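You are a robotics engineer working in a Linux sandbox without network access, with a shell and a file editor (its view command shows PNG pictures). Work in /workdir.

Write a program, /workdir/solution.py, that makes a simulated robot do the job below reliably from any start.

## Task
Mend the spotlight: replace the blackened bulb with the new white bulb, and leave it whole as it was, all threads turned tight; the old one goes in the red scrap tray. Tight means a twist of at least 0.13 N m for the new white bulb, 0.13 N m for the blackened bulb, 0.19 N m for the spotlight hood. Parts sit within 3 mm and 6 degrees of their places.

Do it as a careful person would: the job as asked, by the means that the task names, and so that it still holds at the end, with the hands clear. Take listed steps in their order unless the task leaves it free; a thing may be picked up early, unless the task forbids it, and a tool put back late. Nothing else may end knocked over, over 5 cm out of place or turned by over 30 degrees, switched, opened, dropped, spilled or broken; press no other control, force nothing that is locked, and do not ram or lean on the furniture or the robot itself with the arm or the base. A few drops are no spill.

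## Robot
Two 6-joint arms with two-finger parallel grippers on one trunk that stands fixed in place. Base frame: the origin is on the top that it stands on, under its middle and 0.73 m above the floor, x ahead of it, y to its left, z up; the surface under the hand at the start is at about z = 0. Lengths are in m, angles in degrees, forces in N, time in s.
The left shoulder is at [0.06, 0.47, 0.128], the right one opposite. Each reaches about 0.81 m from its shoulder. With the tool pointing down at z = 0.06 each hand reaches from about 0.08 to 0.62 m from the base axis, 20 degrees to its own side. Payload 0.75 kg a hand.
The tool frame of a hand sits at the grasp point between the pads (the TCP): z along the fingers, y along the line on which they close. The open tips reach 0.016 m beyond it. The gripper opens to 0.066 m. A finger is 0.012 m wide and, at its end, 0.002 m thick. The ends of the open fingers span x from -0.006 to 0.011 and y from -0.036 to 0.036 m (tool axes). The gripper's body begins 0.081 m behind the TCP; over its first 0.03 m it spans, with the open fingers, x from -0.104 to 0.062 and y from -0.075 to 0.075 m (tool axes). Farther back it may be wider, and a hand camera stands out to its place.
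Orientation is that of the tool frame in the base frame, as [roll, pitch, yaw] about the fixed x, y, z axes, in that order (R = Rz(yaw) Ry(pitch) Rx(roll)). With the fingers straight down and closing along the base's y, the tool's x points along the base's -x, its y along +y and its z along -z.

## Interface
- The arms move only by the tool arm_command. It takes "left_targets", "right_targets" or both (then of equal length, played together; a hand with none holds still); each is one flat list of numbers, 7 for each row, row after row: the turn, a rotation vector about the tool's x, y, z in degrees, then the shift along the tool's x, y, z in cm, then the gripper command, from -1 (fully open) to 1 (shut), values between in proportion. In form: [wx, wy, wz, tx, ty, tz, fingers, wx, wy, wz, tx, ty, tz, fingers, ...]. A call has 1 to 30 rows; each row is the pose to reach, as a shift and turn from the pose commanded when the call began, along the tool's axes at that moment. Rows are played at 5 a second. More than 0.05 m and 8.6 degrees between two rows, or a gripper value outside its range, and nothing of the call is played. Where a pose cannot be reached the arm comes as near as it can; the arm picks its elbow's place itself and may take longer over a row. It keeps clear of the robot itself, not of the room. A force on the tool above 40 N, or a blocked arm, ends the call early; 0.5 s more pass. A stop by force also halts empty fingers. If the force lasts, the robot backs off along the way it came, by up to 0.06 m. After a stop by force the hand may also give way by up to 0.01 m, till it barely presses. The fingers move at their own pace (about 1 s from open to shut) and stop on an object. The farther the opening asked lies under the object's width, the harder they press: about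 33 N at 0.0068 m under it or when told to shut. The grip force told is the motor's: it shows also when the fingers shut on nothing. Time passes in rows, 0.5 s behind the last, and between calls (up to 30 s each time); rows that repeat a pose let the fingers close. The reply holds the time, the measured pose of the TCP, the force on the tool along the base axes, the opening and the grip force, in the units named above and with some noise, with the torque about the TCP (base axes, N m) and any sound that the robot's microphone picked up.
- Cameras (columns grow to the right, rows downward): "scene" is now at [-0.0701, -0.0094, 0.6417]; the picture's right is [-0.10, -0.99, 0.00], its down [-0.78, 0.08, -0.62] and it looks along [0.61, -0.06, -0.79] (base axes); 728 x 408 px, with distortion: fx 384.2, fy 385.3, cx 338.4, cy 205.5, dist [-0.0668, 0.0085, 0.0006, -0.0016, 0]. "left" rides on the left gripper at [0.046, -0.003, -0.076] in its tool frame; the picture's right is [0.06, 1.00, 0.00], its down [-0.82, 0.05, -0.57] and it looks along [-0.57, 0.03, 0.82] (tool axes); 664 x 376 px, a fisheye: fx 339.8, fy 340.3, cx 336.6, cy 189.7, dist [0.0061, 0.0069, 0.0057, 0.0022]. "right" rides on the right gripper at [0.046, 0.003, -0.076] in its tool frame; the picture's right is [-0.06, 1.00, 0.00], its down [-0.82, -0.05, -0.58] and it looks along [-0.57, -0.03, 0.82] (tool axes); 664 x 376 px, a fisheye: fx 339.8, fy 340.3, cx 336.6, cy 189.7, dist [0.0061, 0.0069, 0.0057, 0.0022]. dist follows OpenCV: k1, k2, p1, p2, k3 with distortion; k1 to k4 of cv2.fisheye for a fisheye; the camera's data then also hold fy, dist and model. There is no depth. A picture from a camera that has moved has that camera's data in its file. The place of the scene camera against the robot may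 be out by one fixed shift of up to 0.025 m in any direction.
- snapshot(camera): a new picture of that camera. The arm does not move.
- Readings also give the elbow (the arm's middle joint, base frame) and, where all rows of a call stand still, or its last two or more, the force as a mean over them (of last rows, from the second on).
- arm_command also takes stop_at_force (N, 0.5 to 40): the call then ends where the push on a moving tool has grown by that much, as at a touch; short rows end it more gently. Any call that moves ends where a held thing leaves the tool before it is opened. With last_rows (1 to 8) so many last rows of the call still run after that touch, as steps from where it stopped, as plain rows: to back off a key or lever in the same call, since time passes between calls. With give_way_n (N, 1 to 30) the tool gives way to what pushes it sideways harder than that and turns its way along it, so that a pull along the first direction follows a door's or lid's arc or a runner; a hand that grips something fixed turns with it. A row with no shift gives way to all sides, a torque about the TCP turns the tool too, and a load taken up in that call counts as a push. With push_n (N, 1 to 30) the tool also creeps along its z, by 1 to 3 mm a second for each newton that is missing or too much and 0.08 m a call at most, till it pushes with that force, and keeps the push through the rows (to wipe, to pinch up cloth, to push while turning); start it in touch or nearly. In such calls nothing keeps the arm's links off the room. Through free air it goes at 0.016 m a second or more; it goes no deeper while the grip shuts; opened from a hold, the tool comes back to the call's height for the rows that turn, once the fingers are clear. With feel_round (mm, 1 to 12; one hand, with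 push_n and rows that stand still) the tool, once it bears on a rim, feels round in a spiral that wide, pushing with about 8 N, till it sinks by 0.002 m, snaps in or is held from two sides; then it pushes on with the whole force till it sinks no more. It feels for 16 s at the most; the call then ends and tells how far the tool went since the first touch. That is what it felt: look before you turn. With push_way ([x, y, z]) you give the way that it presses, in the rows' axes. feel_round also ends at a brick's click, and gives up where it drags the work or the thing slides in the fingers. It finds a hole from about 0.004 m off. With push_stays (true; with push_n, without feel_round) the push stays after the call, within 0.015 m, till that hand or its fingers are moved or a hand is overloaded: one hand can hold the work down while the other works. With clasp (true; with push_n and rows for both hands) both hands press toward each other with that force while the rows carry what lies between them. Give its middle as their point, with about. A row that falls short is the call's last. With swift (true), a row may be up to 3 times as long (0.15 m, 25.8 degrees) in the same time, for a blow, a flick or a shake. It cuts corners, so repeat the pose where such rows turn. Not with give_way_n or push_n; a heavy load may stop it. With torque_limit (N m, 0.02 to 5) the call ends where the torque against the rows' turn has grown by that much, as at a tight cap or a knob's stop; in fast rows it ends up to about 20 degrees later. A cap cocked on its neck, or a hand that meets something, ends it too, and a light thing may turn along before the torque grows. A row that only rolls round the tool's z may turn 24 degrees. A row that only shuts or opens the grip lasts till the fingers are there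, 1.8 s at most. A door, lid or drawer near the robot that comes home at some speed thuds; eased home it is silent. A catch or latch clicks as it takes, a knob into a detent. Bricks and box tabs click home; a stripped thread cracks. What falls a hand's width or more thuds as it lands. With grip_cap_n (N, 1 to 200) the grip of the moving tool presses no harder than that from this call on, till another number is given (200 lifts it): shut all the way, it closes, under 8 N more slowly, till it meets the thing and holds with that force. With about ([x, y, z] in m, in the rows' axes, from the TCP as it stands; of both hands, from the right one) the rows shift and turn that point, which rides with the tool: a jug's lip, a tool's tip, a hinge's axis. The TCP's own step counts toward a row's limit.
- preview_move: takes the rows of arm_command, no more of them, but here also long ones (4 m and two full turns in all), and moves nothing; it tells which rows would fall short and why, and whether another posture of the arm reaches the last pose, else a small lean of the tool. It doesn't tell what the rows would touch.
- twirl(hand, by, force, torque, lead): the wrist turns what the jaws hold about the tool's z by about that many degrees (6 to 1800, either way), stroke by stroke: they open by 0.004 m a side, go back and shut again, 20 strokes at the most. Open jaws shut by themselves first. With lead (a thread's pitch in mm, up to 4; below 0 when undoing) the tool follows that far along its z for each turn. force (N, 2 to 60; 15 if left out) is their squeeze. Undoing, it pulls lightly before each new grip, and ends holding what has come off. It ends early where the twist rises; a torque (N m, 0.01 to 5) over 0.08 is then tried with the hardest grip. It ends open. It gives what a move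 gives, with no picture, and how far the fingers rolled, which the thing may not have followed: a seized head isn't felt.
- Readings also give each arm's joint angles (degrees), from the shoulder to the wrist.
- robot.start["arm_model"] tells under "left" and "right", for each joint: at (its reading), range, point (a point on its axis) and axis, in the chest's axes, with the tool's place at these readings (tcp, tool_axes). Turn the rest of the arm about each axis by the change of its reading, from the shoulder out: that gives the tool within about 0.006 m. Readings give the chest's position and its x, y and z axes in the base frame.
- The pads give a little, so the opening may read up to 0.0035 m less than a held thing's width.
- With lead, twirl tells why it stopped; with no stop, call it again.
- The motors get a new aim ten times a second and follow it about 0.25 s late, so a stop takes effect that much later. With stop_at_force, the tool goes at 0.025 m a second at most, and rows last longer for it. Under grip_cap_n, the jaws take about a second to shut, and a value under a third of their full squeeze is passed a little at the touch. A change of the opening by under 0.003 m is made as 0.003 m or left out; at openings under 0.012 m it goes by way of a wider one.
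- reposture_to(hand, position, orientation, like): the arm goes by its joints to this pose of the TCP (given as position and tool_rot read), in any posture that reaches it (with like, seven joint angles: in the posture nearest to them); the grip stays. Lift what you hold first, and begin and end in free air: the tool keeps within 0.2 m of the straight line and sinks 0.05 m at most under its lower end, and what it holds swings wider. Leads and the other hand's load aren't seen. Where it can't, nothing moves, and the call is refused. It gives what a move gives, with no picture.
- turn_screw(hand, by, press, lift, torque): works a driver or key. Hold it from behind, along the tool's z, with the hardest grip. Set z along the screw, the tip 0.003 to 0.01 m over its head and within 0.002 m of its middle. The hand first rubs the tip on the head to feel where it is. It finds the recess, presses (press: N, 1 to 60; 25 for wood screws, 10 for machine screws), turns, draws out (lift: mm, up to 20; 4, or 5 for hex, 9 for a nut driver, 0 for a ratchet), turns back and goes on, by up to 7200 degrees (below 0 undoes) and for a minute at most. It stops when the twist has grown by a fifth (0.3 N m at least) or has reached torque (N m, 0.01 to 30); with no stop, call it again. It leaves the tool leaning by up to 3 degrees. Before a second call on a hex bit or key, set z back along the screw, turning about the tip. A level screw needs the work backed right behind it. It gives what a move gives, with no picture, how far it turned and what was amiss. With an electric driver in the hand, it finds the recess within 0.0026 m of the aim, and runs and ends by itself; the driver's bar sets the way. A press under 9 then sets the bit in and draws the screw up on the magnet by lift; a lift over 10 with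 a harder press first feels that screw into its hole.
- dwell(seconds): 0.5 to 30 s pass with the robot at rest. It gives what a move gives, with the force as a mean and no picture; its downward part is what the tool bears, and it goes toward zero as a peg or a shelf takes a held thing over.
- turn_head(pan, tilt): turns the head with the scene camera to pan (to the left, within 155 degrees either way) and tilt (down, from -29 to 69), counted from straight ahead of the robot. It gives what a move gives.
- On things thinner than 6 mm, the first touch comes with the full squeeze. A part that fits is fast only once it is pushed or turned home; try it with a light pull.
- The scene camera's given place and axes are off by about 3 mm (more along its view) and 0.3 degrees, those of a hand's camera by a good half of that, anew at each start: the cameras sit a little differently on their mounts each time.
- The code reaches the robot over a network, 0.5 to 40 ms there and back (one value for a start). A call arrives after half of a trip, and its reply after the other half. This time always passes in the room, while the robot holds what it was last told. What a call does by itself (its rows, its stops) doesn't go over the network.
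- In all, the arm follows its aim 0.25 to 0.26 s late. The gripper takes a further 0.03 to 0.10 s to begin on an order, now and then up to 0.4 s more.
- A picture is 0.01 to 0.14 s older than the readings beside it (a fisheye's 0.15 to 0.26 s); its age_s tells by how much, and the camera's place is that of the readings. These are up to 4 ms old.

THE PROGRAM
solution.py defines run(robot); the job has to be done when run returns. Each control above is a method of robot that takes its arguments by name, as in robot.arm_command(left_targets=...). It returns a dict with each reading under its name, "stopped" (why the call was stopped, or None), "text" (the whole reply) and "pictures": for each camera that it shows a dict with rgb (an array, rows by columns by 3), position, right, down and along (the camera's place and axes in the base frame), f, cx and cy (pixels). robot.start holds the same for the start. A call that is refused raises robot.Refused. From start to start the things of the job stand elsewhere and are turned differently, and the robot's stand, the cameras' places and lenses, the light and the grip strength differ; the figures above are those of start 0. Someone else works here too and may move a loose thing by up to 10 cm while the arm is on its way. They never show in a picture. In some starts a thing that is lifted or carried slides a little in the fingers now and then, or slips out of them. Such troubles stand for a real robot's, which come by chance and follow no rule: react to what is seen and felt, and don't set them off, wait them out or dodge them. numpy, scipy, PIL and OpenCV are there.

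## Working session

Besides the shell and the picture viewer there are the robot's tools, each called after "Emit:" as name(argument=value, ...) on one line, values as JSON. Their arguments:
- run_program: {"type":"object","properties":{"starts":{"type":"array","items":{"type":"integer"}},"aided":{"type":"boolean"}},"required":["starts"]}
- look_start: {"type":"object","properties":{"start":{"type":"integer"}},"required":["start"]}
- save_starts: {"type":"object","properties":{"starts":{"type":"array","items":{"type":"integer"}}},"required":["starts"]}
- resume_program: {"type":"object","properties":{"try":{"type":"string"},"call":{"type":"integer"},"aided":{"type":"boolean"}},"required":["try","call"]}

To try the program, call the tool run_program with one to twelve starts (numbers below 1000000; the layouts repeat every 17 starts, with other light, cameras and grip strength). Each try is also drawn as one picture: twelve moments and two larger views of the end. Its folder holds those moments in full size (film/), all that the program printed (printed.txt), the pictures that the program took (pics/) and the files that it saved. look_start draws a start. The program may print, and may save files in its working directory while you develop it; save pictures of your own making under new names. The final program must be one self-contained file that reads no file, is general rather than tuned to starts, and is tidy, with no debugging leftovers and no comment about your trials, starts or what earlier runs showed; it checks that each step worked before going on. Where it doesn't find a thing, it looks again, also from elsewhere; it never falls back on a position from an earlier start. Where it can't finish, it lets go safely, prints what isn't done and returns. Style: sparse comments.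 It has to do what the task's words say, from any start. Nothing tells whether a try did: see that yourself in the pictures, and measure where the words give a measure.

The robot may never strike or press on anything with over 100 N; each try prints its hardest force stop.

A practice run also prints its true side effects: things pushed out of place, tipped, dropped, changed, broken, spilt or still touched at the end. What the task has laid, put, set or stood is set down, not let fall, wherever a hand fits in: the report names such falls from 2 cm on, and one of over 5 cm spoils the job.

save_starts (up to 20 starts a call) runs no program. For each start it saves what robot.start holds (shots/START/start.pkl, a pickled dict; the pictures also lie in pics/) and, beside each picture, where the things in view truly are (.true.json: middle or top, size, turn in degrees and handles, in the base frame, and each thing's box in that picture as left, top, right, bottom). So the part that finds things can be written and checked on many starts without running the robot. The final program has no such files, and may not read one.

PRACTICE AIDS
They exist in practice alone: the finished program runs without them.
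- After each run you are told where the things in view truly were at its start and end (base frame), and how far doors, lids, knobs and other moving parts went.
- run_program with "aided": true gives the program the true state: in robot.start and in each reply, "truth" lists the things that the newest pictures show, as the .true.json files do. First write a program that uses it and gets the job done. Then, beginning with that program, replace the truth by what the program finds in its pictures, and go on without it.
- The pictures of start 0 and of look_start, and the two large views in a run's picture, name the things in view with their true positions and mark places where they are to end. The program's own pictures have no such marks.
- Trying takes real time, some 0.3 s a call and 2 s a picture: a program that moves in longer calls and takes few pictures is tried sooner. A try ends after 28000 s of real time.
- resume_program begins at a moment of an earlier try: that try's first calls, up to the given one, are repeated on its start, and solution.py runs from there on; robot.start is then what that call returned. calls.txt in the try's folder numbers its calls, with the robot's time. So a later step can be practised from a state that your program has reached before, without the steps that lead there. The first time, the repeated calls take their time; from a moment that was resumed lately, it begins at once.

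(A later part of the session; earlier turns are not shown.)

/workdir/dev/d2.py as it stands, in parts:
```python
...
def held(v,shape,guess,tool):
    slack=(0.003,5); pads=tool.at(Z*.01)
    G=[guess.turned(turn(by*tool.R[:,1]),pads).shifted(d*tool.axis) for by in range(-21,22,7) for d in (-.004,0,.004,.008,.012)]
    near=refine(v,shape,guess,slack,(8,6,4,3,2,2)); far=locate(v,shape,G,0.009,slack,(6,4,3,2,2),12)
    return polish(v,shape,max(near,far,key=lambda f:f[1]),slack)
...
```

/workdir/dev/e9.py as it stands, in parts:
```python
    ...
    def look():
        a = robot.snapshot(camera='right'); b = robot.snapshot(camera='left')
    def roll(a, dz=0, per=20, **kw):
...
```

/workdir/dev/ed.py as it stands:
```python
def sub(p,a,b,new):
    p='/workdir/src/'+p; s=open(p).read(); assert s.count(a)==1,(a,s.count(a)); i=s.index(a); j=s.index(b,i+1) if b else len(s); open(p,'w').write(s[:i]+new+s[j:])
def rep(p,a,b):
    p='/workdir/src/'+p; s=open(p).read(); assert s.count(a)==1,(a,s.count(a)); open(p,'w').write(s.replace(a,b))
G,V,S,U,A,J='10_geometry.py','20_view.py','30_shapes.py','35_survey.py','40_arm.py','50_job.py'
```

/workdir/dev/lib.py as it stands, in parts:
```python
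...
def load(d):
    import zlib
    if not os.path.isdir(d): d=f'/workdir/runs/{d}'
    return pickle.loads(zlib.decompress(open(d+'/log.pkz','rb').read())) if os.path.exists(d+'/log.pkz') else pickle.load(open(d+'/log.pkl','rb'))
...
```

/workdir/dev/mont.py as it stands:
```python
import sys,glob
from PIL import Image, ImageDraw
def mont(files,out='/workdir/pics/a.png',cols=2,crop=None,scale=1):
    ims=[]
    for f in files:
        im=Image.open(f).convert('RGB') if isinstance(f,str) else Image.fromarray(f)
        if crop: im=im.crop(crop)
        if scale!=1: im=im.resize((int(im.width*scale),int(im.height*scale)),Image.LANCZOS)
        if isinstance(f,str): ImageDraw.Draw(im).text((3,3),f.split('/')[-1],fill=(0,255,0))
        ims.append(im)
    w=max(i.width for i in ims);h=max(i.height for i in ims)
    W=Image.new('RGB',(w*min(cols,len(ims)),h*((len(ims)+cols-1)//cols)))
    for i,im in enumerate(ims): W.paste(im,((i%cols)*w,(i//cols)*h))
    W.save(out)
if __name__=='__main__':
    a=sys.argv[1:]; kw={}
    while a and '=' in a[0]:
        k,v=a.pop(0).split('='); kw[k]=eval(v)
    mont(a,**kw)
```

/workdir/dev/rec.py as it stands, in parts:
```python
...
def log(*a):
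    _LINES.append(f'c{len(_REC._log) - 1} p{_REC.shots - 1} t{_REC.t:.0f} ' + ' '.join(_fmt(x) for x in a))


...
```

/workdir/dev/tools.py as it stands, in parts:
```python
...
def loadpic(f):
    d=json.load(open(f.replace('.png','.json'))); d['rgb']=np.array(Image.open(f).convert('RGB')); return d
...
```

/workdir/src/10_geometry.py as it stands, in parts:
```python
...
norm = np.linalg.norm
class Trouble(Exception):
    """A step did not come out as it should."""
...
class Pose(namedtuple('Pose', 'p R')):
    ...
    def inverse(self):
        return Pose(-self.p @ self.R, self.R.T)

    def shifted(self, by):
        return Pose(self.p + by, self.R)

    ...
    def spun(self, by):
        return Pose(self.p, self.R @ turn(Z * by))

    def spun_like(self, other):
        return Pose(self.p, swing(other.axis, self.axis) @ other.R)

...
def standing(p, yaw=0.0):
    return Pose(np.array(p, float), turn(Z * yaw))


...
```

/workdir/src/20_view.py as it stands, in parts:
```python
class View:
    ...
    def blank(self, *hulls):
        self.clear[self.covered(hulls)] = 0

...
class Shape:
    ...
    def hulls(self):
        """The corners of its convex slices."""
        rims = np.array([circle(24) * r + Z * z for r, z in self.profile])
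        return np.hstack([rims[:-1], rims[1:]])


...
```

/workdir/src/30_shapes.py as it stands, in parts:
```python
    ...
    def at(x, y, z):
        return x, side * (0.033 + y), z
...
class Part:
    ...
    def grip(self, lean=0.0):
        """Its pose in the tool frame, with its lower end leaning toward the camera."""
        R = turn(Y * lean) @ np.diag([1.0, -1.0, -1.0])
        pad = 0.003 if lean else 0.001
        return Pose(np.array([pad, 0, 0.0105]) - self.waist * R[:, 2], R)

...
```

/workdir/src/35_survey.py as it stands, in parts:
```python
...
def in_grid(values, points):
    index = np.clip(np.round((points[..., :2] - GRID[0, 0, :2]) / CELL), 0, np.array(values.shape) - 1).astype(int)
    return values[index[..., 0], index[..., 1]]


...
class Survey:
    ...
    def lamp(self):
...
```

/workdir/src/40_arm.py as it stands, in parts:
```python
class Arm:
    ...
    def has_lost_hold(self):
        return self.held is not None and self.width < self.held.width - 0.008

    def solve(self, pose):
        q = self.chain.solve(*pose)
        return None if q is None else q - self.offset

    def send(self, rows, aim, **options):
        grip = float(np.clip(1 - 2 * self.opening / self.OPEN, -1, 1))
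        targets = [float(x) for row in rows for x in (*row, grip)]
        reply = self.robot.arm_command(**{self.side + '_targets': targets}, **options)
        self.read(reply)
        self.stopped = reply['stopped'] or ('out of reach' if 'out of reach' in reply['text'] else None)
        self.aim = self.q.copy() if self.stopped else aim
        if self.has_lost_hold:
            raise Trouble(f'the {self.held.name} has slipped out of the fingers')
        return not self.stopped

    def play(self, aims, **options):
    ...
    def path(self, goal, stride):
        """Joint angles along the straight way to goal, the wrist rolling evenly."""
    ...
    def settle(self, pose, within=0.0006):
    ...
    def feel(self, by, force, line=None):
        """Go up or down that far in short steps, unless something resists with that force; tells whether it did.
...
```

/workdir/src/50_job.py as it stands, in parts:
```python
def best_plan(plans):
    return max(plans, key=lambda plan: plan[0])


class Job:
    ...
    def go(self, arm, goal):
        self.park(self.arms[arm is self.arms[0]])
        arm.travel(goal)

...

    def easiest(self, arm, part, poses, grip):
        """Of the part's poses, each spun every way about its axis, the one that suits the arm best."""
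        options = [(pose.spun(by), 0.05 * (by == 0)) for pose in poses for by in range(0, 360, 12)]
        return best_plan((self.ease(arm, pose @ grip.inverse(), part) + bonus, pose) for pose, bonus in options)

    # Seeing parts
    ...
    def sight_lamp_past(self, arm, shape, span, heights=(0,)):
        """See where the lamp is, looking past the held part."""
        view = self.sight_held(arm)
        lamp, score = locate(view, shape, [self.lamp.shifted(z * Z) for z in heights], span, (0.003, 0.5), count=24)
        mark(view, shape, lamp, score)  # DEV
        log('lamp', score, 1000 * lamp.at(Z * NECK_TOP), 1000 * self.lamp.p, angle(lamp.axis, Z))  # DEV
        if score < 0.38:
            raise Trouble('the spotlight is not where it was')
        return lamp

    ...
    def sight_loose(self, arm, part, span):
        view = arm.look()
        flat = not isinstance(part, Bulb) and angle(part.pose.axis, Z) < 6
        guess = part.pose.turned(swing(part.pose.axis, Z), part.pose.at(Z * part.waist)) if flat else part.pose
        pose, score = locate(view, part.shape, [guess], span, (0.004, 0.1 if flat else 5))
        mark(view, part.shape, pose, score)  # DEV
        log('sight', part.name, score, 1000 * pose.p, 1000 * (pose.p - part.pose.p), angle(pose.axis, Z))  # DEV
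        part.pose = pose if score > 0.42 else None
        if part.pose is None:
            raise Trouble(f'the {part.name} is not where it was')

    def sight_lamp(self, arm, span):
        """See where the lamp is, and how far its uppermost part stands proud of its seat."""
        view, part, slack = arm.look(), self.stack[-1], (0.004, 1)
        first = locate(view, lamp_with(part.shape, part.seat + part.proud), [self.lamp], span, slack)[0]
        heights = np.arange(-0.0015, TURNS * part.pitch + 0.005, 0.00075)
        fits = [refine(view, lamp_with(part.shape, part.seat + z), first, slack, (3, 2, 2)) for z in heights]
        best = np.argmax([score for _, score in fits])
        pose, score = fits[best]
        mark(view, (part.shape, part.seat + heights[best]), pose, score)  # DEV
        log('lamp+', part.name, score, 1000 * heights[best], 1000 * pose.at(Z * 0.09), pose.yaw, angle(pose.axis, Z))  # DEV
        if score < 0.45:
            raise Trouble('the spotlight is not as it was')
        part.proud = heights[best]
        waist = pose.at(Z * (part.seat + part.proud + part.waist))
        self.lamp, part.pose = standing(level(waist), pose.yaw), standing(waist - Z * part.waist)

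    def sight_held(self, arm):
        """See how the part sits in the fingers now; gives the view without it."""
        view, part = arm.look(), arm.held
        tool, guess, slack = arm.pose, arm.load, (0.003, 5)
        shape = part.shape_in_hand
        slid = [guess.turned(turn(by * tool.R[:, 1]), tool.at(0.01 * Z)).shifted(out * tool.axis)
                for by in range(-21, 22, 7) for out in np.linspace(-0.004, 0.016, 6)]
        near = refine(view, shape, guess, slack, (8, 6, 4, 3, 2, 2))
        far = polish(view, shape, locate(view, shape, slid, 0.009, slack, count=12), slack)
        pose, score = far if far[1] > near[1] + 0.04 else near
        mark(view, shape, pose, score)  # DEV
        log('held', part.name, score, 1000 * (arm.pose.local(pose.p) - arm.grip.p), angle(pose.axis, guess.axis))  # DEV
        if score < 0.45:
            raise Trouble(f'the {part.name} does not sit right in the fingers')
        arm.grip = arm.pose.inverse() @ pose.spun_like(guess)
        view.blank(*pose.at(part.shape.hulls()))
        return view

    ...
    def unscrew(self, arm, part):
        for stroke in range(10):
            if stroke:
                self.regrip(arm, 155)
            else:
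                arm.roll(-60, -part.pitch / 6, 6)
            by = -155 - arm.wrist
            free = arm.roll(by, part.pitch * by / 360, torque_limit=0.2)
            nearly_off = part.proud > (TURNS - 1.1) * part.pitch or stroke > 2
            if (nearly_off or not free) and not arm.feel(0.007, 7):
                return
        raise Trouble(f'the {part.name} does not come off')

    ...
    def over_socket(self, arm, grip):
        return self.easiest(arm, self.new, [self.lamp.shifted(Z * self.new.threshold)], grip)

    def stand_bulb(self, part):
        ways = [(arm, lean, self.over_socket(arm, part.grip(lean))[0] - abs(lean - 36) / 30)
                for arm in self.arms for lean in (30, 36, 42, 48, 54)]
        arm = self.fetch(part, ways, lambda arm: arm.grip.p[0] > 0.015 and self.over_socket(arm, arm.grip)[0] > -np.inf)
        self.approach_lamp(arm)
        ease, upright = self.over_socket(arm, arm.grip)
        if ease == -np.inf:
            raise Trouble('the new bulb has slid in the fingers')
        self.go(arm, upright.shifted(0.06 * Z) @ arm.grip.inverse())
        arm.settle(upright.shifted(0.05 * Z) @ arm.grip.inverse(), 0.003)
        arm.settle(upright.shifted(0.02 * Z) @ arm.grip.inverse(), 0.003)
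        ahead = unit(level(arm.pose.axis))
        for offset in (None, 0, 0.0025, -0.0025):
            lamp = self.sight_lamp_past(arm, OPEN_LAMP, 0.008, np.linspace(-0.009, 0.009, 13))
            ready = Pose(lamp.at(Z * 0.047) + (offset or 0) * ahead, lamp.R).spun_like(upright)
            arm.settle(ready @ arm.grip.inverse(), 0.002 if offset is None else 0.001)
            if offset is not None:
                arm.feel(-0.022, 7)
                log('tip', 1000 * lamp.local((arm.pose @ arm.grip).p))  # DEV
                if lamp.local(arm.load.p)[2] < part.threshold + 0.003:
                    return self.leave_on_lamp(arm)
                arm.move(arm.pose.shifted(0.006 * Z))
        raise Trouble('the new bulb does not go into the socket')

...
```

```bash
cd /workdir; cat dev/lib.py | head -60; cat dev/fits.py | head -50
```

```text
import sys; sys.path.insert(0,'/workdir/dev')
from tools import *
import time, copy
for _f in sorted(glob.glob('/workdir/src/*.py')): exec(compile(open(_f).read(),_f,'exec'))
from scipy.optimize import least_squares
LAY=pickle.load(open('/workdir/dev/layouts.pkl','rb'))
def rpy(a): return Rotation.from_euler('xyz',a,degrees=True).as_matrix()
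def load(d):
    import zlib
    if not os.path.isdir(d): d=f'/workdir/runs/{d}'
    return pickle.loads(zlib.decompress(open(d+'/log.pkz','rb').read())) if os.path.exists(d+'/log.pkz') else pickle.load(open(d+'/log.pkl','rb'))
def shots(run):
    """views of a run with .side,.tool(read pose),.width,.truth,.call"""
    d=f'/workdir/runs/{run}'
    if not os.path.isdir(d): d=glob.glob(d+'*')[0]
    L=load(d)
    fs=sorted([f for f in glob.glob(d+'/pics/*.png') if not os.path.basename(f).startswith('000')],key=lambda f:int(os.path.basename(f).split('_')[0]))
    out=[];last=L[0][2];k=0
    for i,(n,kw,r) in enumerate(L):
        if n=='snapshot':
            if k>=len(fs): break
            v=View(loadpic(fs[k])); v.file=fs[k]; k+=1; s=v.side=kw['camera']; v.call=i; v.truth={t['name']:t for t in r.get('truth',[])}; v.notes=r.get('notes',[]); v.reply=last
            if s!='scene': v.tool=Pose(np.array(last[s+'_position']),rpy(last[s+'_tool_rot'])); v.width=last[s+'_gripper_width']
            out.append(v)
        elif 'left_position' in r: last=r
    return out
def show(v,items,scale=2,crop=None):
    sets=[]
    good=[];bad=[]
    for shape,pose in items:
        P,uv,n,s=trace(v,shape,pose); o,g=v.edge_offsets(uv,n,s,2); vis=sample(v.clear,uv)>.5; g=(g>.4)&(np.abs(o)<1)
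        good+=list(uv[vis&g]); bad+=list(uv[vis&~g])
    img=(v.rgb*(0.7+0.3*v.clear[...,None])+[0,0,40]*(1-v.clear[...,None])).astype(np.uint8)
    return dots(v,[bad,good],scale,crop,img)
ID=Pose(np.zeros(3),np.eye(3))
def mount_of(v):
    w=copy.copy(v); w.p,w.R=v.tool.inverse()@Pose(v.p,v.R)
    f,sc=locate(w,FINGERS,[ID],0.006,(0.003,0.2))
    return f.inverse()@Pose(w.p,w.R)
def start_mounts(s):
    st=pickle.load(open(f'/workdir/shots/{s}/start.pkl','rb')); M={}
    for side in ('left','right'):
        v=View(st['pictures'][side]); v.tool=Pose(np.array(st[side+'_position']),rpy(st[side+'_tool_rot'])); M[side]=mount_of(v)
    return M
def prep(V,M=None):
    M=M or {}
    for v in V:
        if v.side=='scene': continue
        if v.side not in M: M[v.side]=mount_of(v)
        v.p,v.R=v.tool@M[v.side]
        for s in (1,-1): v.blank(v.tool.at(finger_hull(s,v.width)))
    return V
def bundle(make,d,V,reaches=(4,3,2,2),slack=(0.02,5),free=None,prior=.05):
    """refine shape dimensions d (dict, mm) over views having .pose"""
    d=dict(d); free=free or list(d)
    for reach in reaches:
        S=make({k:x/1000 for k,x in d.items()}); A=np.eye(len(free))*prior; b=np.zeros(len(free)); rs=[]
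        Sk=[make({k:(x+0.01*(k==f))/1000 for k,x in d.items()}) for f in free]
        for v in V:
            v.pose,v.sc=refine(v,S,v.pose,slack,(reach,reach))
"""fits.py run:pic run:pic ... [cols=3 scale=.8]  -> pics/a.png with the marked fits"""
from lib import *
def viewof(run,k,cache={}):
    if run not in cache:
        d=glob.glob(f'/workdir/runs/{run}')[0] if '_' in run else glob.glob(f'/workdir/runs/{run}_*')[0]
        L=load(d); fs=sorted([f for f in glob.glob(d+'/pics/*.png') if int(os.path.basename(f).split('_')[0])>0],key=lambda f:int(os.path.basename(f).split('_')[0]))
        cache[run]=(fs,[r for n,kw,r in L if n=='snapshot'])
    fs,S=cache[run]; v=View(loadpic(fs[k])); v.fits=[]; v.truth={t['name']:t for t in S[k].get('truth',[])}; v.clear0=v.clear.copy()
    for tag,kw in S[k].get('notes',[]):
        if tag=='view': v.p,v.R=kw['p'],kw['R']; v.tool=kw['tool'] and Pose(*kw['tool'])
        if tag=='fit':
            c=np.float32(np.unpackbits(kw['clear'])[:v.clear.size].reshape(v.clear.shape)); v.fits.append((eval(kw['shape']),Pose(*kw['pose']),kw['score'],c))
    if v.fits: v.clear=v.fits[0][3]
    return v
if __name__=='__main__':
    kw=dict(cols=3,scale=.8); out=[]; run=None
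    for a in sys.argv[1:]:
        if '=' in a: k,x=a.split('='); kw[k]=eval(x); continue
        if ':' in a: run,a=a.split(':')
        v=viewof(run,int(a)); im=show(v,[(s,p) for s,p,_,_ in v.fits if s],1)
        cv2.putText(im,f'{run} p{a} '+' '.join(f'{f[2]:.2f}' for f in v.fits),(5,im.shape[0]-8),0,.6,(255,255,0),2); out.append(im)
    mont(out,**kw)
```

```bash
cd /workdir; python - <<'EOF'
import sys; sys.path.insert(0,'dev')
from lib import *
L=load('024_start0')
for i in range(350,357):
    n,kw,r=L[i]; print(i,n,r.get('t'),r.get('right_gripper_width'),r.get('right_grip_force'),str(r.get('stopped'))[:60])
L=load('026_start15')
for i in list(range(212,219))+list(range(253,259)):
    n,kw,r=L[i]; print(i,n,r.get('t'),r.get('right_gripper_width'),r.get('right_grip_force'),str(r.get('stopped'))[:60])
EOF
awk '{split($1,a,"c"); if (a[2]>=200 && a[2]<=300) print}' runs/026_start15/log.txt | grep -E "roll|feel|lamp\+|shut" | cut -c1-150 | head -40
```

```text
350 arm_command 441.9 0.057 32.7 None
351 arm_command 444.0 0.057 32.8 None
352 arm_command 445.4 0.0071 0.0 stopped in row 5 (right hand): the held thing left the tool;
353 dwell 446.4 0.0 26.5 None
354 dwell 447.4 0.0 26.5 None
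355 arm_command 448.9 0.0657 0.1 None
356 arm_command 450.5 0.0657 0.1 None
212 arm_command 294.4 0.05 0.0 None
213 arm_command 295.8 0.0374 26.4 None
214 arm_command 298.5 0.0377 26.9 None
215 arm_command 300.7 0.0 8.4 stopped in row 5 (right hand): the held thing left the tool;
216 arm_command 301.5 0.0 8.3 None
217 arm_command 302.2 0.0 8.4 None
218 arm_command 304.4 0.0 8.9 None
253 arm_command 360.1 0.0496 0.0 None
254 arm_command 361.4 0.0374 26.0 None
255 arm_command 364.1 0.0374 26.1 None
256 arm_command 369.1 0.0089 0.0 stopped in row 13 (right hand): the held thing left the tool
257 arm_command 369.9 0.0 19.7 None
258 arm_command 370.6 0.0 19.3 None
c207 p25 t289 lamp+ blackened bulb 0.8255 8.25 [201.2 -59.   90.3] 16.39 0.2555
c211 p26 t293 lamp+ blackened bulb 0.811 7.5 [201.5 -58.7  90.9] 16.46 0.2832
c213 p26 t296 shut blackened bulb 0.0374 [-0.5 -0.5  0.6] [ 1.   0.1 -1.9]
c214 p26 t298   roll -60 98.53 -0.6603 [1.9 1.  0.1] 0.0377 [207.5 -62.   93.5]
c215 p26 t301   roll -253.5 7.085 -0.04303 [ 0.4  2.8 -0.1] 0 [204.4 -55.5  95.2]
c216 p26 t302   feel [-0. -0.] 5.862 [ 0.8  0.6 -2.6]
c217 p26 t302   feel [-0. -0.] 10.95 [ 0.   0.1 -1.3]
c245 p31 t352 lamp+ blackened bulb 0.8283 7.5 [191.4 -83.3  90.3] 25.87 0.1835
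c250 p32 t357 lamp+ blackened bulb 0.7829 7.5 [192.  -82.9  90.9] 25.79 0.2256
c254 p32 t361 shut blackened bulb 0.0374 [-0.2 -0.7 -0.3] [ 0.146  0.181 -0.338]
c255 p32 t364   roll -60 98.94 -0.6792 [-0.7 -0.7 -0.9] 0.0374 [193.3 -84.3  95.9]
c256 p32 t369   roll -253.9 -158.6 -0.008192 [2.3 0.5 5.4] 0.0089 [199.1 -80.2 100.9]
c257 p32 t370   feel [-0. -0.] 2.035 [-0.4  1.1 -2.1]
c258 p32 t371   feel [-0. -0.] 3.231 [ 0.2  0.2 -2.8]
c259 p32 t371   feel [-0. -0.] 4.999 [-0.5 -0.1 -2.5]
c260 p32 t372   feel [-0. -0.] 7.198 [ 0.9 -0.1 -2.2]
c289 p37 t425 lamp+ blackened bulb 0.8175 7.5 [187.1 -94.8  90. ] 30.69 0.1901
c293 p38 t429 lamp+ blackened bulb 0.7677 7.5 [187.4 -94.5  91. ] 30.55 0.3055
c294 p38 t431 shut blackened bulb 0.0377 [-0.8 -2.   4.3] [ 0.142  0.255 -0.672]
c295 p38 t434   roll -60 95.22 -0.07206 [0.6 0.6 4.3] 0.0377 [187.8 -95.   95.4]
c296 p38 t437   roll -250.2 -155 -0.0103 [ 1.1 -0.8  0.2] 0.0377 [186.7 -95.6  95.5]
c297 p38 t438   feel [-0. -0.] 3.961 [-0.2  0.6 -2.5]
c298 p38 t438   feel [-0. -0.] 6.839 [-0.5  0.5 -3.3]
c299 p38 t439   feel [-0. -0.] 8.841 [ 0.6  0.1 -2.6]
```

```bash
cd /workdir; grep -h -B1 -E "roll -[0-9]{2,3}" runs/02[346]_start*/log.txt | grep -A1 "REPLY" | cut -c1-170 | head -30; grep -h -E "roll -60 " runs/02[346]_start*/log.txt | awk '{printf "%s/%s ", $7, $(NF-3)$(NF-4)}' | sed 's/\[//g' | cut -c1-900
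```

```text
c209 p26 t287 REPLY stopped in row 7 (right hand): the held thing left the tool; the commanded pose is now the measured one []
c209 p26 t287   roll -241.5 -27.84 -0.008085 [ 0.5  1.6 -1.1] 0 [266.6 -29.2  98.2]
--
c215 p26 t301 REPLY stopped in row 5 (right hand): the held thing left the tool; the commanded pose is now the measured one []
c215 p26 t301   roll -253.5 7.085 -0.04303 [ 0.4  2.8 -0.1] 0 [204.4 -55.5  95.2]
--
c256 p32 t369 REPLY stopped in row 13 (right hand): the held thing left the tool; the commanded pose is now the measured one []
c256 p32 t369   roll -253.9 -158.6 -0.008192 [2.3 0.5 5.4] 0.0089 [199.1 -80.2 100.9]
-0.03824/105.80.0564 -0.03115/0.03724.5] -0.05316/0.05691.9] -0.06566/0.0564] -0.03794/0.03732.5] -0.04299/0.0573.6] -0.0664/0.0372-0.6] -0.02376/0.05640.7] -0.04505/283.70.0375 -0.03243/0.0564-0.1] -0.01178/0.0372] -0.02756/0.05622.7] -0.05402/0.03727.7] -0.0397/314.60.0565 -0.01784/0.03740.4] -0.05485/121.10.0566 -0.03984/0.057-2.4] -0.03608/0.0372] 0.01075/0.0567] -0.06401/0.0376-0.5] -0.09532/0.0567-0.7] -0.05946/0.03765.4] -0.08948/0.0563-0.5] -0.02604/0.0575.5] -0.04305/141.0.0378 -0.04139/0.0564 -0.03997/0.0372 -0.01784/0.0372 0.01043/0.05660.2] -0.05031/269.60.0373 -0.456/0.0373] 0.00461/0.0373-1.2] -0.05193/202.0.057 -0.037/0.03740.5] -0.6603/0.03770.1] -0.6792/0.0374-0.9] -0.07206/0.03774.3] -0.03145/0.05710.4] -0.009692/0.05640.5] -0.03121/0.03744.8] 
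```

```bash
cd /workdir; cat > solution.py <<'EOF'
def run(robot):
    def show(tag, r):
        print(tag, r['right_position'], r['right_joint angles'][-1], r['right_wrist_force'], r['right_wrist_torque'][2], r['right_gripper_width'], r['stopped'])
    show('start', robot.start)
    for i in range(8):
        r = robot.arm_command(right_targets=[0, 0, -4, 0, 0, 0, 1])
        show('roll', r)
        if abs(r['right_wrist_torque'][2]) > 0.25:
            break
    for i in range(10):
        r = robot.arm_command(right_targets=[0, 0, 0, 0, 0, -0.3, 1])
        show('up', r)
        if r['right_wrist_force'][2] < -9:
            break
    for i in range(5):
        r = robot.arm_command(right_targets=[0, 0, -3, 0, 0, 0, 1])
        show('roll', r)
EOF
```

```text
(no output)
```

Emit:
resume_program(try="026_start15", call=213, aided=true)

```text
start 15: the program ran to its end; ended at 308 s after 16 calls; force stops 0; side effects: blown bulb is still touched; picture: runs/027_start15/film.png
truly, at the start (base frame, m): swivel spotlight middle [0.223, -0.041, 0.034], turned -74.0 degrees; frosted lens middle [0.18, -0.053, 0.099], turned -74.0 degrees; new white bulb middle [0.234, -0.264, 0.019], turned -101.0 degrees; spotlight hood middle [0.18, -0.053, 0.086], turned -74.0 degrees; dud tray top [0.233, 0.189, 0.004], turned -109.0 degrees; bulb board middle [0.282, -0.244, 0.015], turned -86.0 degrees; leaflet middle [0.579, 0.003, 0.133], turned -94.0 degrees; red scrap tray middle [0.233, 0.189, 0.015], turned -109.0 degrees
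truly, at the end (base frame, m): swivel spotlight middle [0.223, -0.041, 0.034], turned -74.0 degrees; reflector collar middle [0.125, -0.246, 0.014], turned -86.0 degrees; frosted lens middle [0.124, -0.246, 0.031], turned -86.0 degrees; new white bulb middle [0.234, -0.264, 0.019], turned -101.0 degrees; spotlight hood middle [0.053, -0.161, 0.026], turned 31.0 degrees; blackened bulb middle [0.177, -0.053, 0.086], turned 105.0 degrees; dud tray top [0.233, 0.189, 0.004], turned -109.0 degrees; bulb board middle [0.282, -0.244, 0.015], turned -86.0 degrees; yellow napkin middle [0.287, 0.592, 0.023], its own corners [[0.274, 0.602, 0.007], [0.323, 0.527, 0.005], [0.292, 0.556, 0.046], [0.3, 0.644, 0.005]], 15% lying open; white linen tub middle [0.3, 0.595, 0.015], turned -90.0 degrees; red scrap tray middle [0.233, 0.189, 0.015], turned -109.0 degrees; leaflet middle [0.579, 0.003, 0.133], turned -94.0 degrees
start [0.1852, -0.0524, 0.0931] 154.3 [-0.5, -1.2, 0.5] 0.03 0.0374 None
roll [0.1852, -0.0524, 0.0931] 152.1 [0.1, 0.4, 2.6] -0.33 0.0374 None
up [0.1852, -0.0523, 0.0931] 152.1 [-0.6, -0.5, -2.6] -0.27 0.0374 None
up [0.1851, -0.0526, 0.0943] 150.5 [-0.5, -0.7, -1.7] 0.04 0.0374 None
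up [0.1852, -0.0526, 0.0956] 150.4 [1.1, -0.5, -1.7] 0.0 0.0374 None
up [0.1853, -0.0527, 0.0975] 150.3 [0.8, 1.7, -2.5] -0.01 0.0374 None
up [0.1853, -0.0532, 0.0992] 150.3 [0.8, 1.6, -1.7] 0.02 0.0374 None
up [0.1849, -0.054, 0.1004] 150.3 [0.7, 0.9, -1.7] 0.02 0.0374 None
up [0.1847, -0.0545, 0.1023] 150.3 [-0.1, -0.4, -3.1] 0.0 0.0374 None
up [0.1844, -0.0548, 0.1037] 150.3 [-0.2, -0.1, -1.5] -0.07 0.0374 None
up [0.184, -0.0534, 0.1073] 150.3 [0.0, 0.4, -2.6] 0.0 0.0374 None
up [0.184, -0.0534, 0.1098] 150.3 [0.0, -0.2, -1.9] 0.0 0.0374 None
roll [0.1833, -0.0528, 0.1112] 147.5 [-0.2, 1.3, -1.3] 0.03 0.0374 None
roll [0.1833, -0.0527, 0.1114] 144.6 [0.4, 0.7, -1.5] -0.03 0.0374 None
roll [0.1833, -0.0527, 0.1117] 141.5 [-0.6, 0.5, -0.7] -0.03 0.0374 None
roll [0.1831, -0.0528, 0.112] 138.4 [0.5, 0.9, -2.4] -0.01 0.0374 None
roll [0.1835, -0.0521, 0.1126] 135.4 [1.3, 3.9, -0.9] -0.05 0.0374 None
```

```bash
cd /workdir; cat > /tmp/e2.py <<'EOF'
import sys; sys.path.insert(0,'/workdir/dev')
from ed import *
rep(A,"""        if self.has_lost_hold:
            raise Trouble(f'the {self.held.name} has slipped out of the fingers')
        return not self.stopped
""","""        if self.has_lost_hold and np.any(rows):
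            raise Trouble(f'the {self.held.name} has slipped out of the fingers')
        return not self.stopped
""")
rep(A,"self.width < self.held.width - 0.008","self.width < 0.01")
rep(J,"""            else:
                arm.roll(-60, -part.pitch / 6, 6)
""","""            elif part.proud < 1.5 * part.pitch:
                arm.roll(-60, -part.pitch / 6, 6)
            elif not arm.feel(0.007, 7):
                return
""")
# tolerant sight_held
rep(J,"""        view = self.sight_held(arm)
        lamp, score""","""        view = arm.look()
        if not self.sight_held(arm, view):
            raise Trouble(f'the {arm.held.name} does not sit right in the fingers')
        view.blank(*arm.load.at(arm.held.shape.hulls()))
        lamp, score""")
rep(J,'''    def sight_held(self, arm):
        """See how the part sits in the fingers now; gives the view without it."""
        view, part = arm.look(), arm.held
        tool, guess, slack = arm.pose, arm.load, (0.003, 5)
        shape = part.shape_in_hand
''','''    def sight_held(self, arm, view):
        """See how the part sits in the fingers now; tells whether that could be made out."""
        tool, guess, shape, slack = arm.pose, arm.load, arm.held.shape_in_hand, (0.003, 5)
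''')
rep(J,"log('held', part.name,","log('held', arm.held.name,")
rep(J,"""        if score < 0.45:
            raise Trouble(f'the {part.name} does not sit right in the fingers')
        arm.grip = arm.pose.inverse() @ pose.spun_like(guess)
        view.blank(*pose.at(part.shape.hulls()))
        return view
""","""        if score > 0.45:
            arm.grip = tool.inverse() @ pose.spun_like(guess)
        return score > 0.45
""")
rep(J,"""        self.sight_held(arm)
        goal = pose @ arm.grip.inverse()
        arm.settle(goal.shifted(0.012 * Z), 0.003)
        arm.feel(-0.019 if isinstance(arm.held, Bulb) else -0.026, 4)
        log('touch', 1000 * (arm.pose.p - goal.p))  # DEV
""","""        if self.sight_held(arm, arm.look()):
            arm.settle(pose.shifted(0.012 * Z) @ arm.grip.inverse(), 0.003)
        arm.feel(pose.p[2] - arm.load.p[2] - (0.007 if isinstance(arm.held, Bulb) else 0.014), 4)
        log('touch', 1000 * (arm.load.p - pose.p))  # DEV
""")
rep(J,"""        return self.easiest(arm, self.new, [self.lamp.shifted(Z * self.new.threshold)], grip)
""","""        return self.easiest(arm, self.new, [self.lamp.shifted(Z * self.new.threshold)], grip, (0, 0.05))
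""")
rep(J,"""    def easiest(self, arm, part, poses, grip):
        \"\"\"Of the part's poses, each spun every way about its axis, the one that suits the arm best.\"\"\"
        options = [(pose.spun(by), 0.05 * (by == 0)) for pose in poses for by in range(0, 360, 12)]
        return best_plan((self.ease(arm, pose @ grip.inverse(), part) + bonus, pose) for pose, bonus in options)
""","""    def easiest(self, arm, part, poses, grip, lifts=(0,)):
        \"\"\"Of the part's poses, each spun every way about its axis, the one that suits the arm best.\"\"\"
        plans = []
        for pose, by in product(poses, range(0, 360, 12)):
            tool = pose.spun(by) @ grip.inverse()
            ease = min(self.ease(arm, tool.shifted(lift * Z), part) for lift in lifts)
            plans.append((ease + 0.05 * (by == 0), pose.spun(by)))
        return best_plan(plans)
""")
rep(J,"""        self.go(arm, upright.shifted(0.06 * Z) @ arm.grip.inverse())
        arm.settle(upright.shifted(0.05 * Z) @ arm.grip.inverse(), 0.003)
        arm.settle(upright.shifted(0.02 * Z) @ arm.grip.inverse(), 0.003)
""","""        self.go(arm, upright.shifted(0.055 * Z) @ arm.grip.inverse())
        for lift in (0.048, 0.02):
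            arm.settle(upright.shifted(lift * Z) @ arm.grip.inverse(), 0.003)
""")
EOF
python /tmp/e2.py; grep -h "pick new bulb" runs/02[346]_start*/log.txt | cut -c1-140 | head -30; sed -n 1,40p dev/e9.py
```

```text
c205 p21 t289 pick new bulb right 54 [-inf -inf -inf -inf -inf -inf -inf -0.2385 0.2516 0.6952]
c205 p21 t280 pick new bulb right 54 [-inf -inf -inf -inf -inf -inf -inf -inf -inf -0.4547]
c205 p22 t286 pick new bulb right 54 [-inf -inf -inf -inf -inf -inf -inf -0.2226 0.7212 0.7532]
c170 p21 t247 pick new bulb right 48 [-inf -inf -inf -0.7971 -0.5087 0.949 1.009 1.284 1.379 1.151]
c185 p21 t275 pick new bulb right 54 [-inf -inf -inf -inf -inf -inf -inf -0.2146 0.4849 0.823]
c192 p21 t269 pick new bulb right 54 [-inf -inf -inf -inf -inf -inf -inf -inf -0.2866 -0.2237]
c188 p21 t260 pick new bulb right 42 [-inf -inf -inf -inf -inf 1.202 1.16 1.308 1.286 1.107]
c178 p21 t265 pick new bulb right 54 [-inf -inf -inf -inf -inf -inf -inf -0.2733 0.6688 0.7515]
c196 p21 t273 pick new bulb left 30 [0.842 0.2107 -0.1489 -0.5819 -0.3478 0.7816 0.5833 0.3851 0.191 -0.01436]
c192 p21 t263 pick new bulb right 48 [-inf -inf -inf -inf -inf -inf -inf -0.44 0.4256 0.2303]
c249 p29 t343 pick new bulb right 36 [-inf -inf -inf -inf -inf 3.098 3.154 2.798 2.552 2.347]
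c287 p35 t400 pick new bulb right 54 [-inf -inf -inf -inf -inf -inf -inf -inf 1.042 1.559]
c308 p39 t433 pick new bulb left 30 [-inf -inf -inf -inf -inf -inf -inf -inf -inf -inf]
c308 p39 t433 pick new bulb left 0 [-inf -inf -inf -inf -inf -inf -inf -inf -inf -inf -inf -inf -inf -inf -inf -inf -inf -inf -inf -inf -inf
c315 p40 t444 pick new bulb left 30 [-inf -inf -inf -inf -inf -inf -inf -inf -inf -inf]
c315 p40 t444 pick new bulb left 0 [-inf -inf -inf -inf -inf -inf -inf -inf -inf -inf -inf -inf -inf -inf -inf -inf -inf -inf -inf -inf -inf
c320 p41 t450 pick new bulb left 30 [-inf -inf -inf -inf -inf -inf -inf -inf -inf -inf]
c320 p41 t450 pick new bulb left 0 [-inf -inf -inf -inf -inf -inf -inf -inf -inf -inf -inf -inf -inf -inf -inf -inf -inf -inf -inf -inf -inf
c325 p42 t457 pick new bulb left 30 [-inf -inf -inf -inf -inf -inf -inf -inf -inf -inf]
c325 p42 t457 pick new bulb left 0 [-inf -inf -inf -inf -inf -inf -inf -inf -inf -inf -inf -inf -inf -inf -inf -inf -inf -inf -inf -inf -inf
c330 p43 t464 pick new bulb left 30 [-inf -inf -inf -inf -inf -inf -inf -inf -inf -inf]
c330 p43 t464 pick new bulb left 0 [-inf -inf -inf -inf -inf -inf -inf -inf -inf -inf -inf -inf -inf -inf -inf -inf -inf -inf -inf -inf -inf
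c325 p41 t482 pick new bulb right 48 [-inf -inf -inf -inf -inf -inf -inf 1.968 2.303 2.104]
c293 p34 t418 pick new bulb right 42 [-inf -inf -inf -inf -inf -inf 1.191 2.225 1.736 0.824]

def run(robot):
    R = Arm(robot, 'right'); L = Arm(robot, 'left'); R.g = 1
    h = np.array([.2875, -.047, 0])
    def look():
        a = robot.snapshot(camera='right'); b = robot.snapshot(camera='left')
    def roll(a, dz=0, per=20, **kw):
        n = int(np.ceil(abs(a) / per))
        rows = []
        for i in range(1, n + 1):
            rows += [0, 0, a * i / n, 0, 0, 100 * dz * i / n, R.g]
        r = R.take(robot.arm_command(right_targets=rows, **kw))
        R.cp = R.cp + R.cR[:, 2] * dz; R.cR = R.cR @ rotv([0, 0, a])
        print('q6', R.q[5], end=' '); R.show(r); tr(r, 'black')
        if r['stopped']:
            R.cp, R.cR = R.p.copy(), R.R.copy()
        return r
    for k in range(5):
        R.go(g=-0.6); roll(-150 - R.q[5]); R.to(h + [0, 0, .094 - 0.002 * k], R.true()[1]); robot.snapshot(camera='right'); R.go(g=1, grip_cap_n=200)
        if roll(300, 0.0023, torque_limit=0.15)['stopped']: break
    look()
    R.take(robot.dwell(seconds=0.5)); R.show(R.r)
    R.go(g=-0.6); roll(-100 - R.q[5]); R.go(g=1)
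    for i in range(18):
        if roll(3 if i < 12 else 5)['stopped']: break
    look()
    robot.dwell(seconds=0.5)
```

```bash
cd /workdir; grep -n "def loadpic" -A8 dev/tools.py; cat > dev/replay.py <<'EOF'
"""job_at(run, call): replays a run's replies through the present code up to a call; gives the Job"""
from lib import *
import lib
class Stop(Exception): pass
class Replay:
    class Refused(Exception): pass
    def __init__(self, run, upto):
        self.d=f'/workdir/runs/{run}'; self.L=load(run); self.i=0; self.upto=upto; self.k=0
        self.fs=sorted([f for f in glob.glob(self.d+'/pics/*.png') if int(os.path.basename(f).split('_')[0])>0],key=lambda f:int(os.path.basename(f).split('_')[0]))
        self.start=self.L[0][2]
    def __getattr__(self,name):
        def call(**kw):
            self.i+=1
            if self.i>self.upto or self.i>=len(self.L): raise Stop()
            n,k,r=self.L[self.i]
            if n!=name: print('diverged at',self.i,n,name); raise Stop()
            r=dict(r)
            if n=='snapshot': r['pictures']={k['camera']:loadpic(self.fs[self.k])}; self.k+=1
            return r
        return call
VERB=[0]
def _log(*a):
    if VERB[0]: print(*[np.round(x,3) if isinstance(x,(np.ndarray,float,list)) else x for x in a])
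lib.log=_log; lib.keep=lib.mark=lambda *a,**k:None; lib.where=lambda e:''
def job_at(run,upto):
    jobs=[]; init=lib.Job.__init__
    def i2(self,robot): init(self,robot); jobs.append(self)
    lib.Job.__init__=i2
    try: lib.run(Replay(run,upto))
    except Stop: pass
    finally: lib.Job.__init__=init
    return jobs[0]
def call_of(run,pat,n=0):
    return int([l for l in open(f'/workdir/runs/{run}/log.txt') if pat in l][n].split()[0][1:])
EOF
cat > /tmp/t1.py <<'EOF'
import sys; sys.path.insert(0,'/workdir/dev')
from replay import *
out={}
for d in sorted(glob.glob('/workdir/runs/02[346]_start*')):
    run=os.path.basename(d)
    try: c=call_of(run,'pick new bulb')
    except IndexError: continue
    j=job_at(run,c)
    s=''
    for arm in j.arms:
        for lean in (30,36,42,48,54):
            g=j.new.grip(lean); P=[j.lamp.shifted(Z*j.new.threshold)]
            a=j.easiest(arm,j.new,P,g)[0]; b=j.easiest(arm,j.new,P,g,(0,.05))[0]; p=j.easiest(arm,j.new,[j.new.pose],g)[0]
            if p>-9: s+=f' {arm.side[0]}{lean}:{p:.1f}/{a:.1f}/{b:.1f}'
    print(run,np.round(j.lamp.p[:2],2),s,flush=True)
EOF
python /tmp/t1.py
```

```text
7:def loadpic(f):
8-    d=json.load(open(f.replace('.png','.json'))); d['rgb']=np.array(Image.open(f).convert('RGB')); return d
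9-def pics(run,cam=''):
10-    r=glob.glob(f'/workdir/runs/{run}*')[0]
11-    return sorted(glob.glob(f'{r}/pics/*{cam}.png'),key=lambda f:(int(os.path.basename(f).split('_')[0]),f))
12-def log(run):
13-    r=glob.glob(f'/workdir/runs/{run}*')[0]
14-    L=pickle.load(open(r+'/log.pkl','rb'))
15-    fs=[f for f in pics(run) if not os.path.basename(f).startswith('000')]
diverged at 49 dwell arm_command
023_start1 [ 0.11 -0.05]  r42:-0.0/-inf/-inf r48:1.2/-inf/-inf r54:1.5/-inf/-inf
diverged at 36 arm_command dwell
023_start5 [ 0.26 -0.02]  r54:0.2/-inf/-inf
diverged at 43 dwell arm_command
023_start6 [ 0.26 -0.01]  r42:-0.2/-inf/-inf r48:1.1/-inf/-inf r54:1.5/-inf/-inf
diverged at 38 dwell arm_command
024_start0 [ 0.28 -0.04]  r36:0.3/-inf/-inf r42:0.6/-inf/-inf r48:1.0/-inf/-inf r54:1.8/-inf/-inf
diverged at 39 dwell arm_command
024_start1 [ 0.11 -0.05]  r42:0.0/-inf/-inf r48:1.2/-inf/-inf r54:1.5/-inf/-inf
diverged at 37 arm_command dwell
024_start2 [ 0.15 -0.02]  r48:0.1/-inf/-inf r54:0.4/-inf/-inf
diverged at 36 dwell arm_command
024_start3 [ 0.31 -0.04]  r30:0.5/-inf/-inf r36:0.7/-inf/-inf r42:1.2/-inf/-inf r48:1.7/-inf/-inf r54:1.8/-inf/-inf
diverged at 44 dwell arm_command
024_start6 [ 0.26 -0.01]  r42:-0.2/-inf/-inf r48:1.4/-inf/-inf r54:1.5/-inf/-inf
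diverged at 39 dwell arm_command
024_start7 [0.12 0.07]  l30:0.1/-inf/-inf l36:-0.0/-inf/-inf l42:-0.0/-inf/-inf l48:-0.2/-inf/-inf l54:0.4/-inf/-inf r30:0.2/-inf/-inf r36:0.3/-inf/-inf r42:0.4/-inf/-inf r48:0.6/-inf/-inf r54:0.7/-inf/-inf
diverged at 39 dwell arm_command
024_start8 [ 0.22 -0.07]  r42:-0.3/-inf/-inf r48:0.9/-inf/-inf r54:1.0/-inf/-inf
diverged at 188 dwell arm_command
026_start12 [ 0.14 -0.15]  r30:1.6/1.7/1.7 r36:1.7/1.5/1.5 r42:1.8/1.2/1.2 r48:1.8/1.1/1.1 r54:1.9/1.0/1.0
diverged at 180 dwell arm_command
026_start14 [ 0.27 -0.04]  r48:0.1/1.2/1.2 r54:1.3/1.1/1.1
diverged at 189 arm_command snapshot
026_start15 [ 0.2  -0.06]  r30:0.5/1.7/1.7 r36:1.4/1.5/1.5 r42:1.4/1.3/1.3 r48:1.5/1.2/1.2 r54:1.5/1.1/1.1
diverged at 83 dwell arm_command
026_start9 [0.22 0.09]  r36:-0.4/-inf/-inf r42:1.0/-inf/-inf r48:0.9/-inf/-inf r54:0.3/-inf/-inf
```

```bash
cd /workdir; sed -i 's/    j=job_at(run,c)/    j=job_at(run,34); j.stack=[]/' /tmp/t1.py; python /tmp/t1.py 2>&1 | cut -c1-200 | head -12; grep -E "^c(3[0-4][0-9]) " runs/026_start15/log.txt | grep -E "pick|held|lamp |sight|shut" | cut -c1-170
```

```text
023_start1 [ 0.11 -0.05]  r42:-0.0/1.3/1.3 r48:1.2/1.2/1.2 r54:1.5/1.1/1.1
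023_start5 [ 0.26 -0.02]  r54:0.2/-inf/-inf
023_start6 [ 0.26 -0.01]  r42:-0.2/-inf/-inf r48:1.1/-inf/-inf r54:1.5/-inf/-inf
024_start0 [ 0.28 -0.04]  l48:-0.5/1.2/1.2 l54:0.2/1.1/1.1 r30:0.2/1.7/1.7 r36:0.6/1.5/1.5 r42:1.3/1.3/1.3 r48:1.8/1.2/1.2 r54:1.9/1.1/1.1
024_start1 [ 0.11 -0.04]  r42:0.0/1.3/1.3 r48:1.2/1.2/1.2 r54:1.5/1.1/1.1
024_start2 [ 0.15 -0.02]  r48:0.0/1.2/1.2 r54:0.4/1.1/1.1
024_start3 [ 0.31 -0.04]  r30:0.5/-inf/-inf r36:0.7/-inf/-inf r42:1.2/-inf/-inf r48:1.7/-inf/-inf r54:1.8/-inf/-inf
024_start6 [ 0.26 -0.01]  r42:-0.2/-inf/-inf r48:1.4/-inf/-inf r54:1.5/-inf/-inf
024_start7 [0.12 0.07]  l30:0.1/1.7/1.7 l36:-0.0/1.4/1.4 l42:-0.0/1.3/1.3 l48:-0.2/1.2/1.2 l54:0.4/1.1/1.1 r30:0.2/1.6/1.6 r36:0.3/1.5/1.5 r42:0.4/1.4/1.4 r48:0.6/1.2/1.2 r54:0.7/1.1/1.1
024_start8 [ 0.22 -0.08]  r42:-0.3/1.3/1.3 r48:0.9/1.2/1.2 r54:1.0/1.1/1.1
026_start12 [ 0.14 -0.15]  r30:1.6/1.7/1.7 r36:1.7/1.5/1.5 r42:1.8/1.2/1.2 r48:1.8/1.1/1.1 r54:1.9/1.0/1.0
026_start14 [ 0.27 -0.04]  r48:0.0/1.2/1.2 r54:1.2/1.1/1.1
c309 p40 t462 held blackened bulb 0.8298 [-0.867 -0.821 -0.232] 1.264
c325 p41 t482 pick new bulb right 48 [-inf -inf -inf -inf -inf -inf -inf 1.968 2.303 2.104]
c329 p42 t491 sight new bulb 0.7851 [ 239.3 -301.9    5.6] [ 1.5 -0.9  2.9] 63.62
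c333 p43 t495 sight new bulb 0.6985 [ 238.8 -301.8    6.1] [-0.489  0.097  0.499] 63.73
c335 p43 t497 shut new bulb 0.0374 [0.8 0.9 0. ] [0.749 0.456 0.101]
c340 p44 t504 held new bulb 0.7827 [0.555 0.225 0.396] 0.3803
c340 p44 t504 lamp 0.7902 [181.4 -99.3  67.8] [186.7 -96.9   0. ] 0.2411
```

```bash
cd /workdir; cat > /tmp/t2.py <<'EOF'
import sys; sys.path.insert(0,'/workdir/dev')
from replay import *
np.set_printoptions(precision=3,suppress=True)
j=job_at('026_start15',34); j.stack=[]; j.lamp=standing((.1814,-.0993,0),31); arm=j.arms[1]; g=j.new.grip(48)
print(arm.chain.range.T)
for lifts in ((0,),(0,.05)):
    e,p=j.easiest(arm,j.new,[j.lamp.shifted(Z*j.new.threshold)],g,lifts)
    for z in (0,.03,.05,.06):
        t=p.shifted(z*Z)@g.inverse(); print(e,z,arm.solve(t),norm(t.at(-.2*Z)-arm.chain.shoulder))
j=job_at('024_start6',34); j.stack=[]; arm=j.arms[1]
print(j.lamp.p,in_grid(j.heights,j.lamp.p),arm.offset)
im=np.uint8(np.clip(j.heights*1000,0,255))[::-1,::-1]
mont([j.survey.view.rgb,cv2.resize(np.dstack([im]*3),(728,408))],cols=2,scale=.8)
EOF
python /tmp/t2.py
```

```text
[[-175. -104.    2. -175. -105. -175.]
 [ 175.   70.  178.  175.  126.  175.]]
1.2022235460652986 0 [  65.183   39.093   69.854   18.52   113.489 -144.855] 0.5265539750725768
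1.2022235460652986 0.03 [  65.183   37.178   67.315   19.366  117.562 -142.862] 0.5330793320807234
1.2022235460652986 0.05 [  65.183   36.157   65.199   20.079  120.412 -141.371] 0.5383151784746824
1.2022235460652986 0.06 None 0.5411913339277787
1.1863722353990171 0 [  56.994   27.066   91.109   33.792   92.434 -127.404] 0.46209847727322484
1.1863722353990171 0.03 [  56.994   24.567   88.916   33.989   96.089 -124.455] 0.4695204876521699
1.1863722353990171 0.05 [  56.994   23.132   87.124   34.236   98.594 -122.406] 0.47545677554298277
1.1863722353990171 0.06 [  56.994   22.487   86.126   34.397   99.866 -121.353] 0.47871074142119446
[ 0.259 -0.01   0.   ] 0.0 [-0.61   0.643 -0.87   0.553  0.743 -1.329]
```

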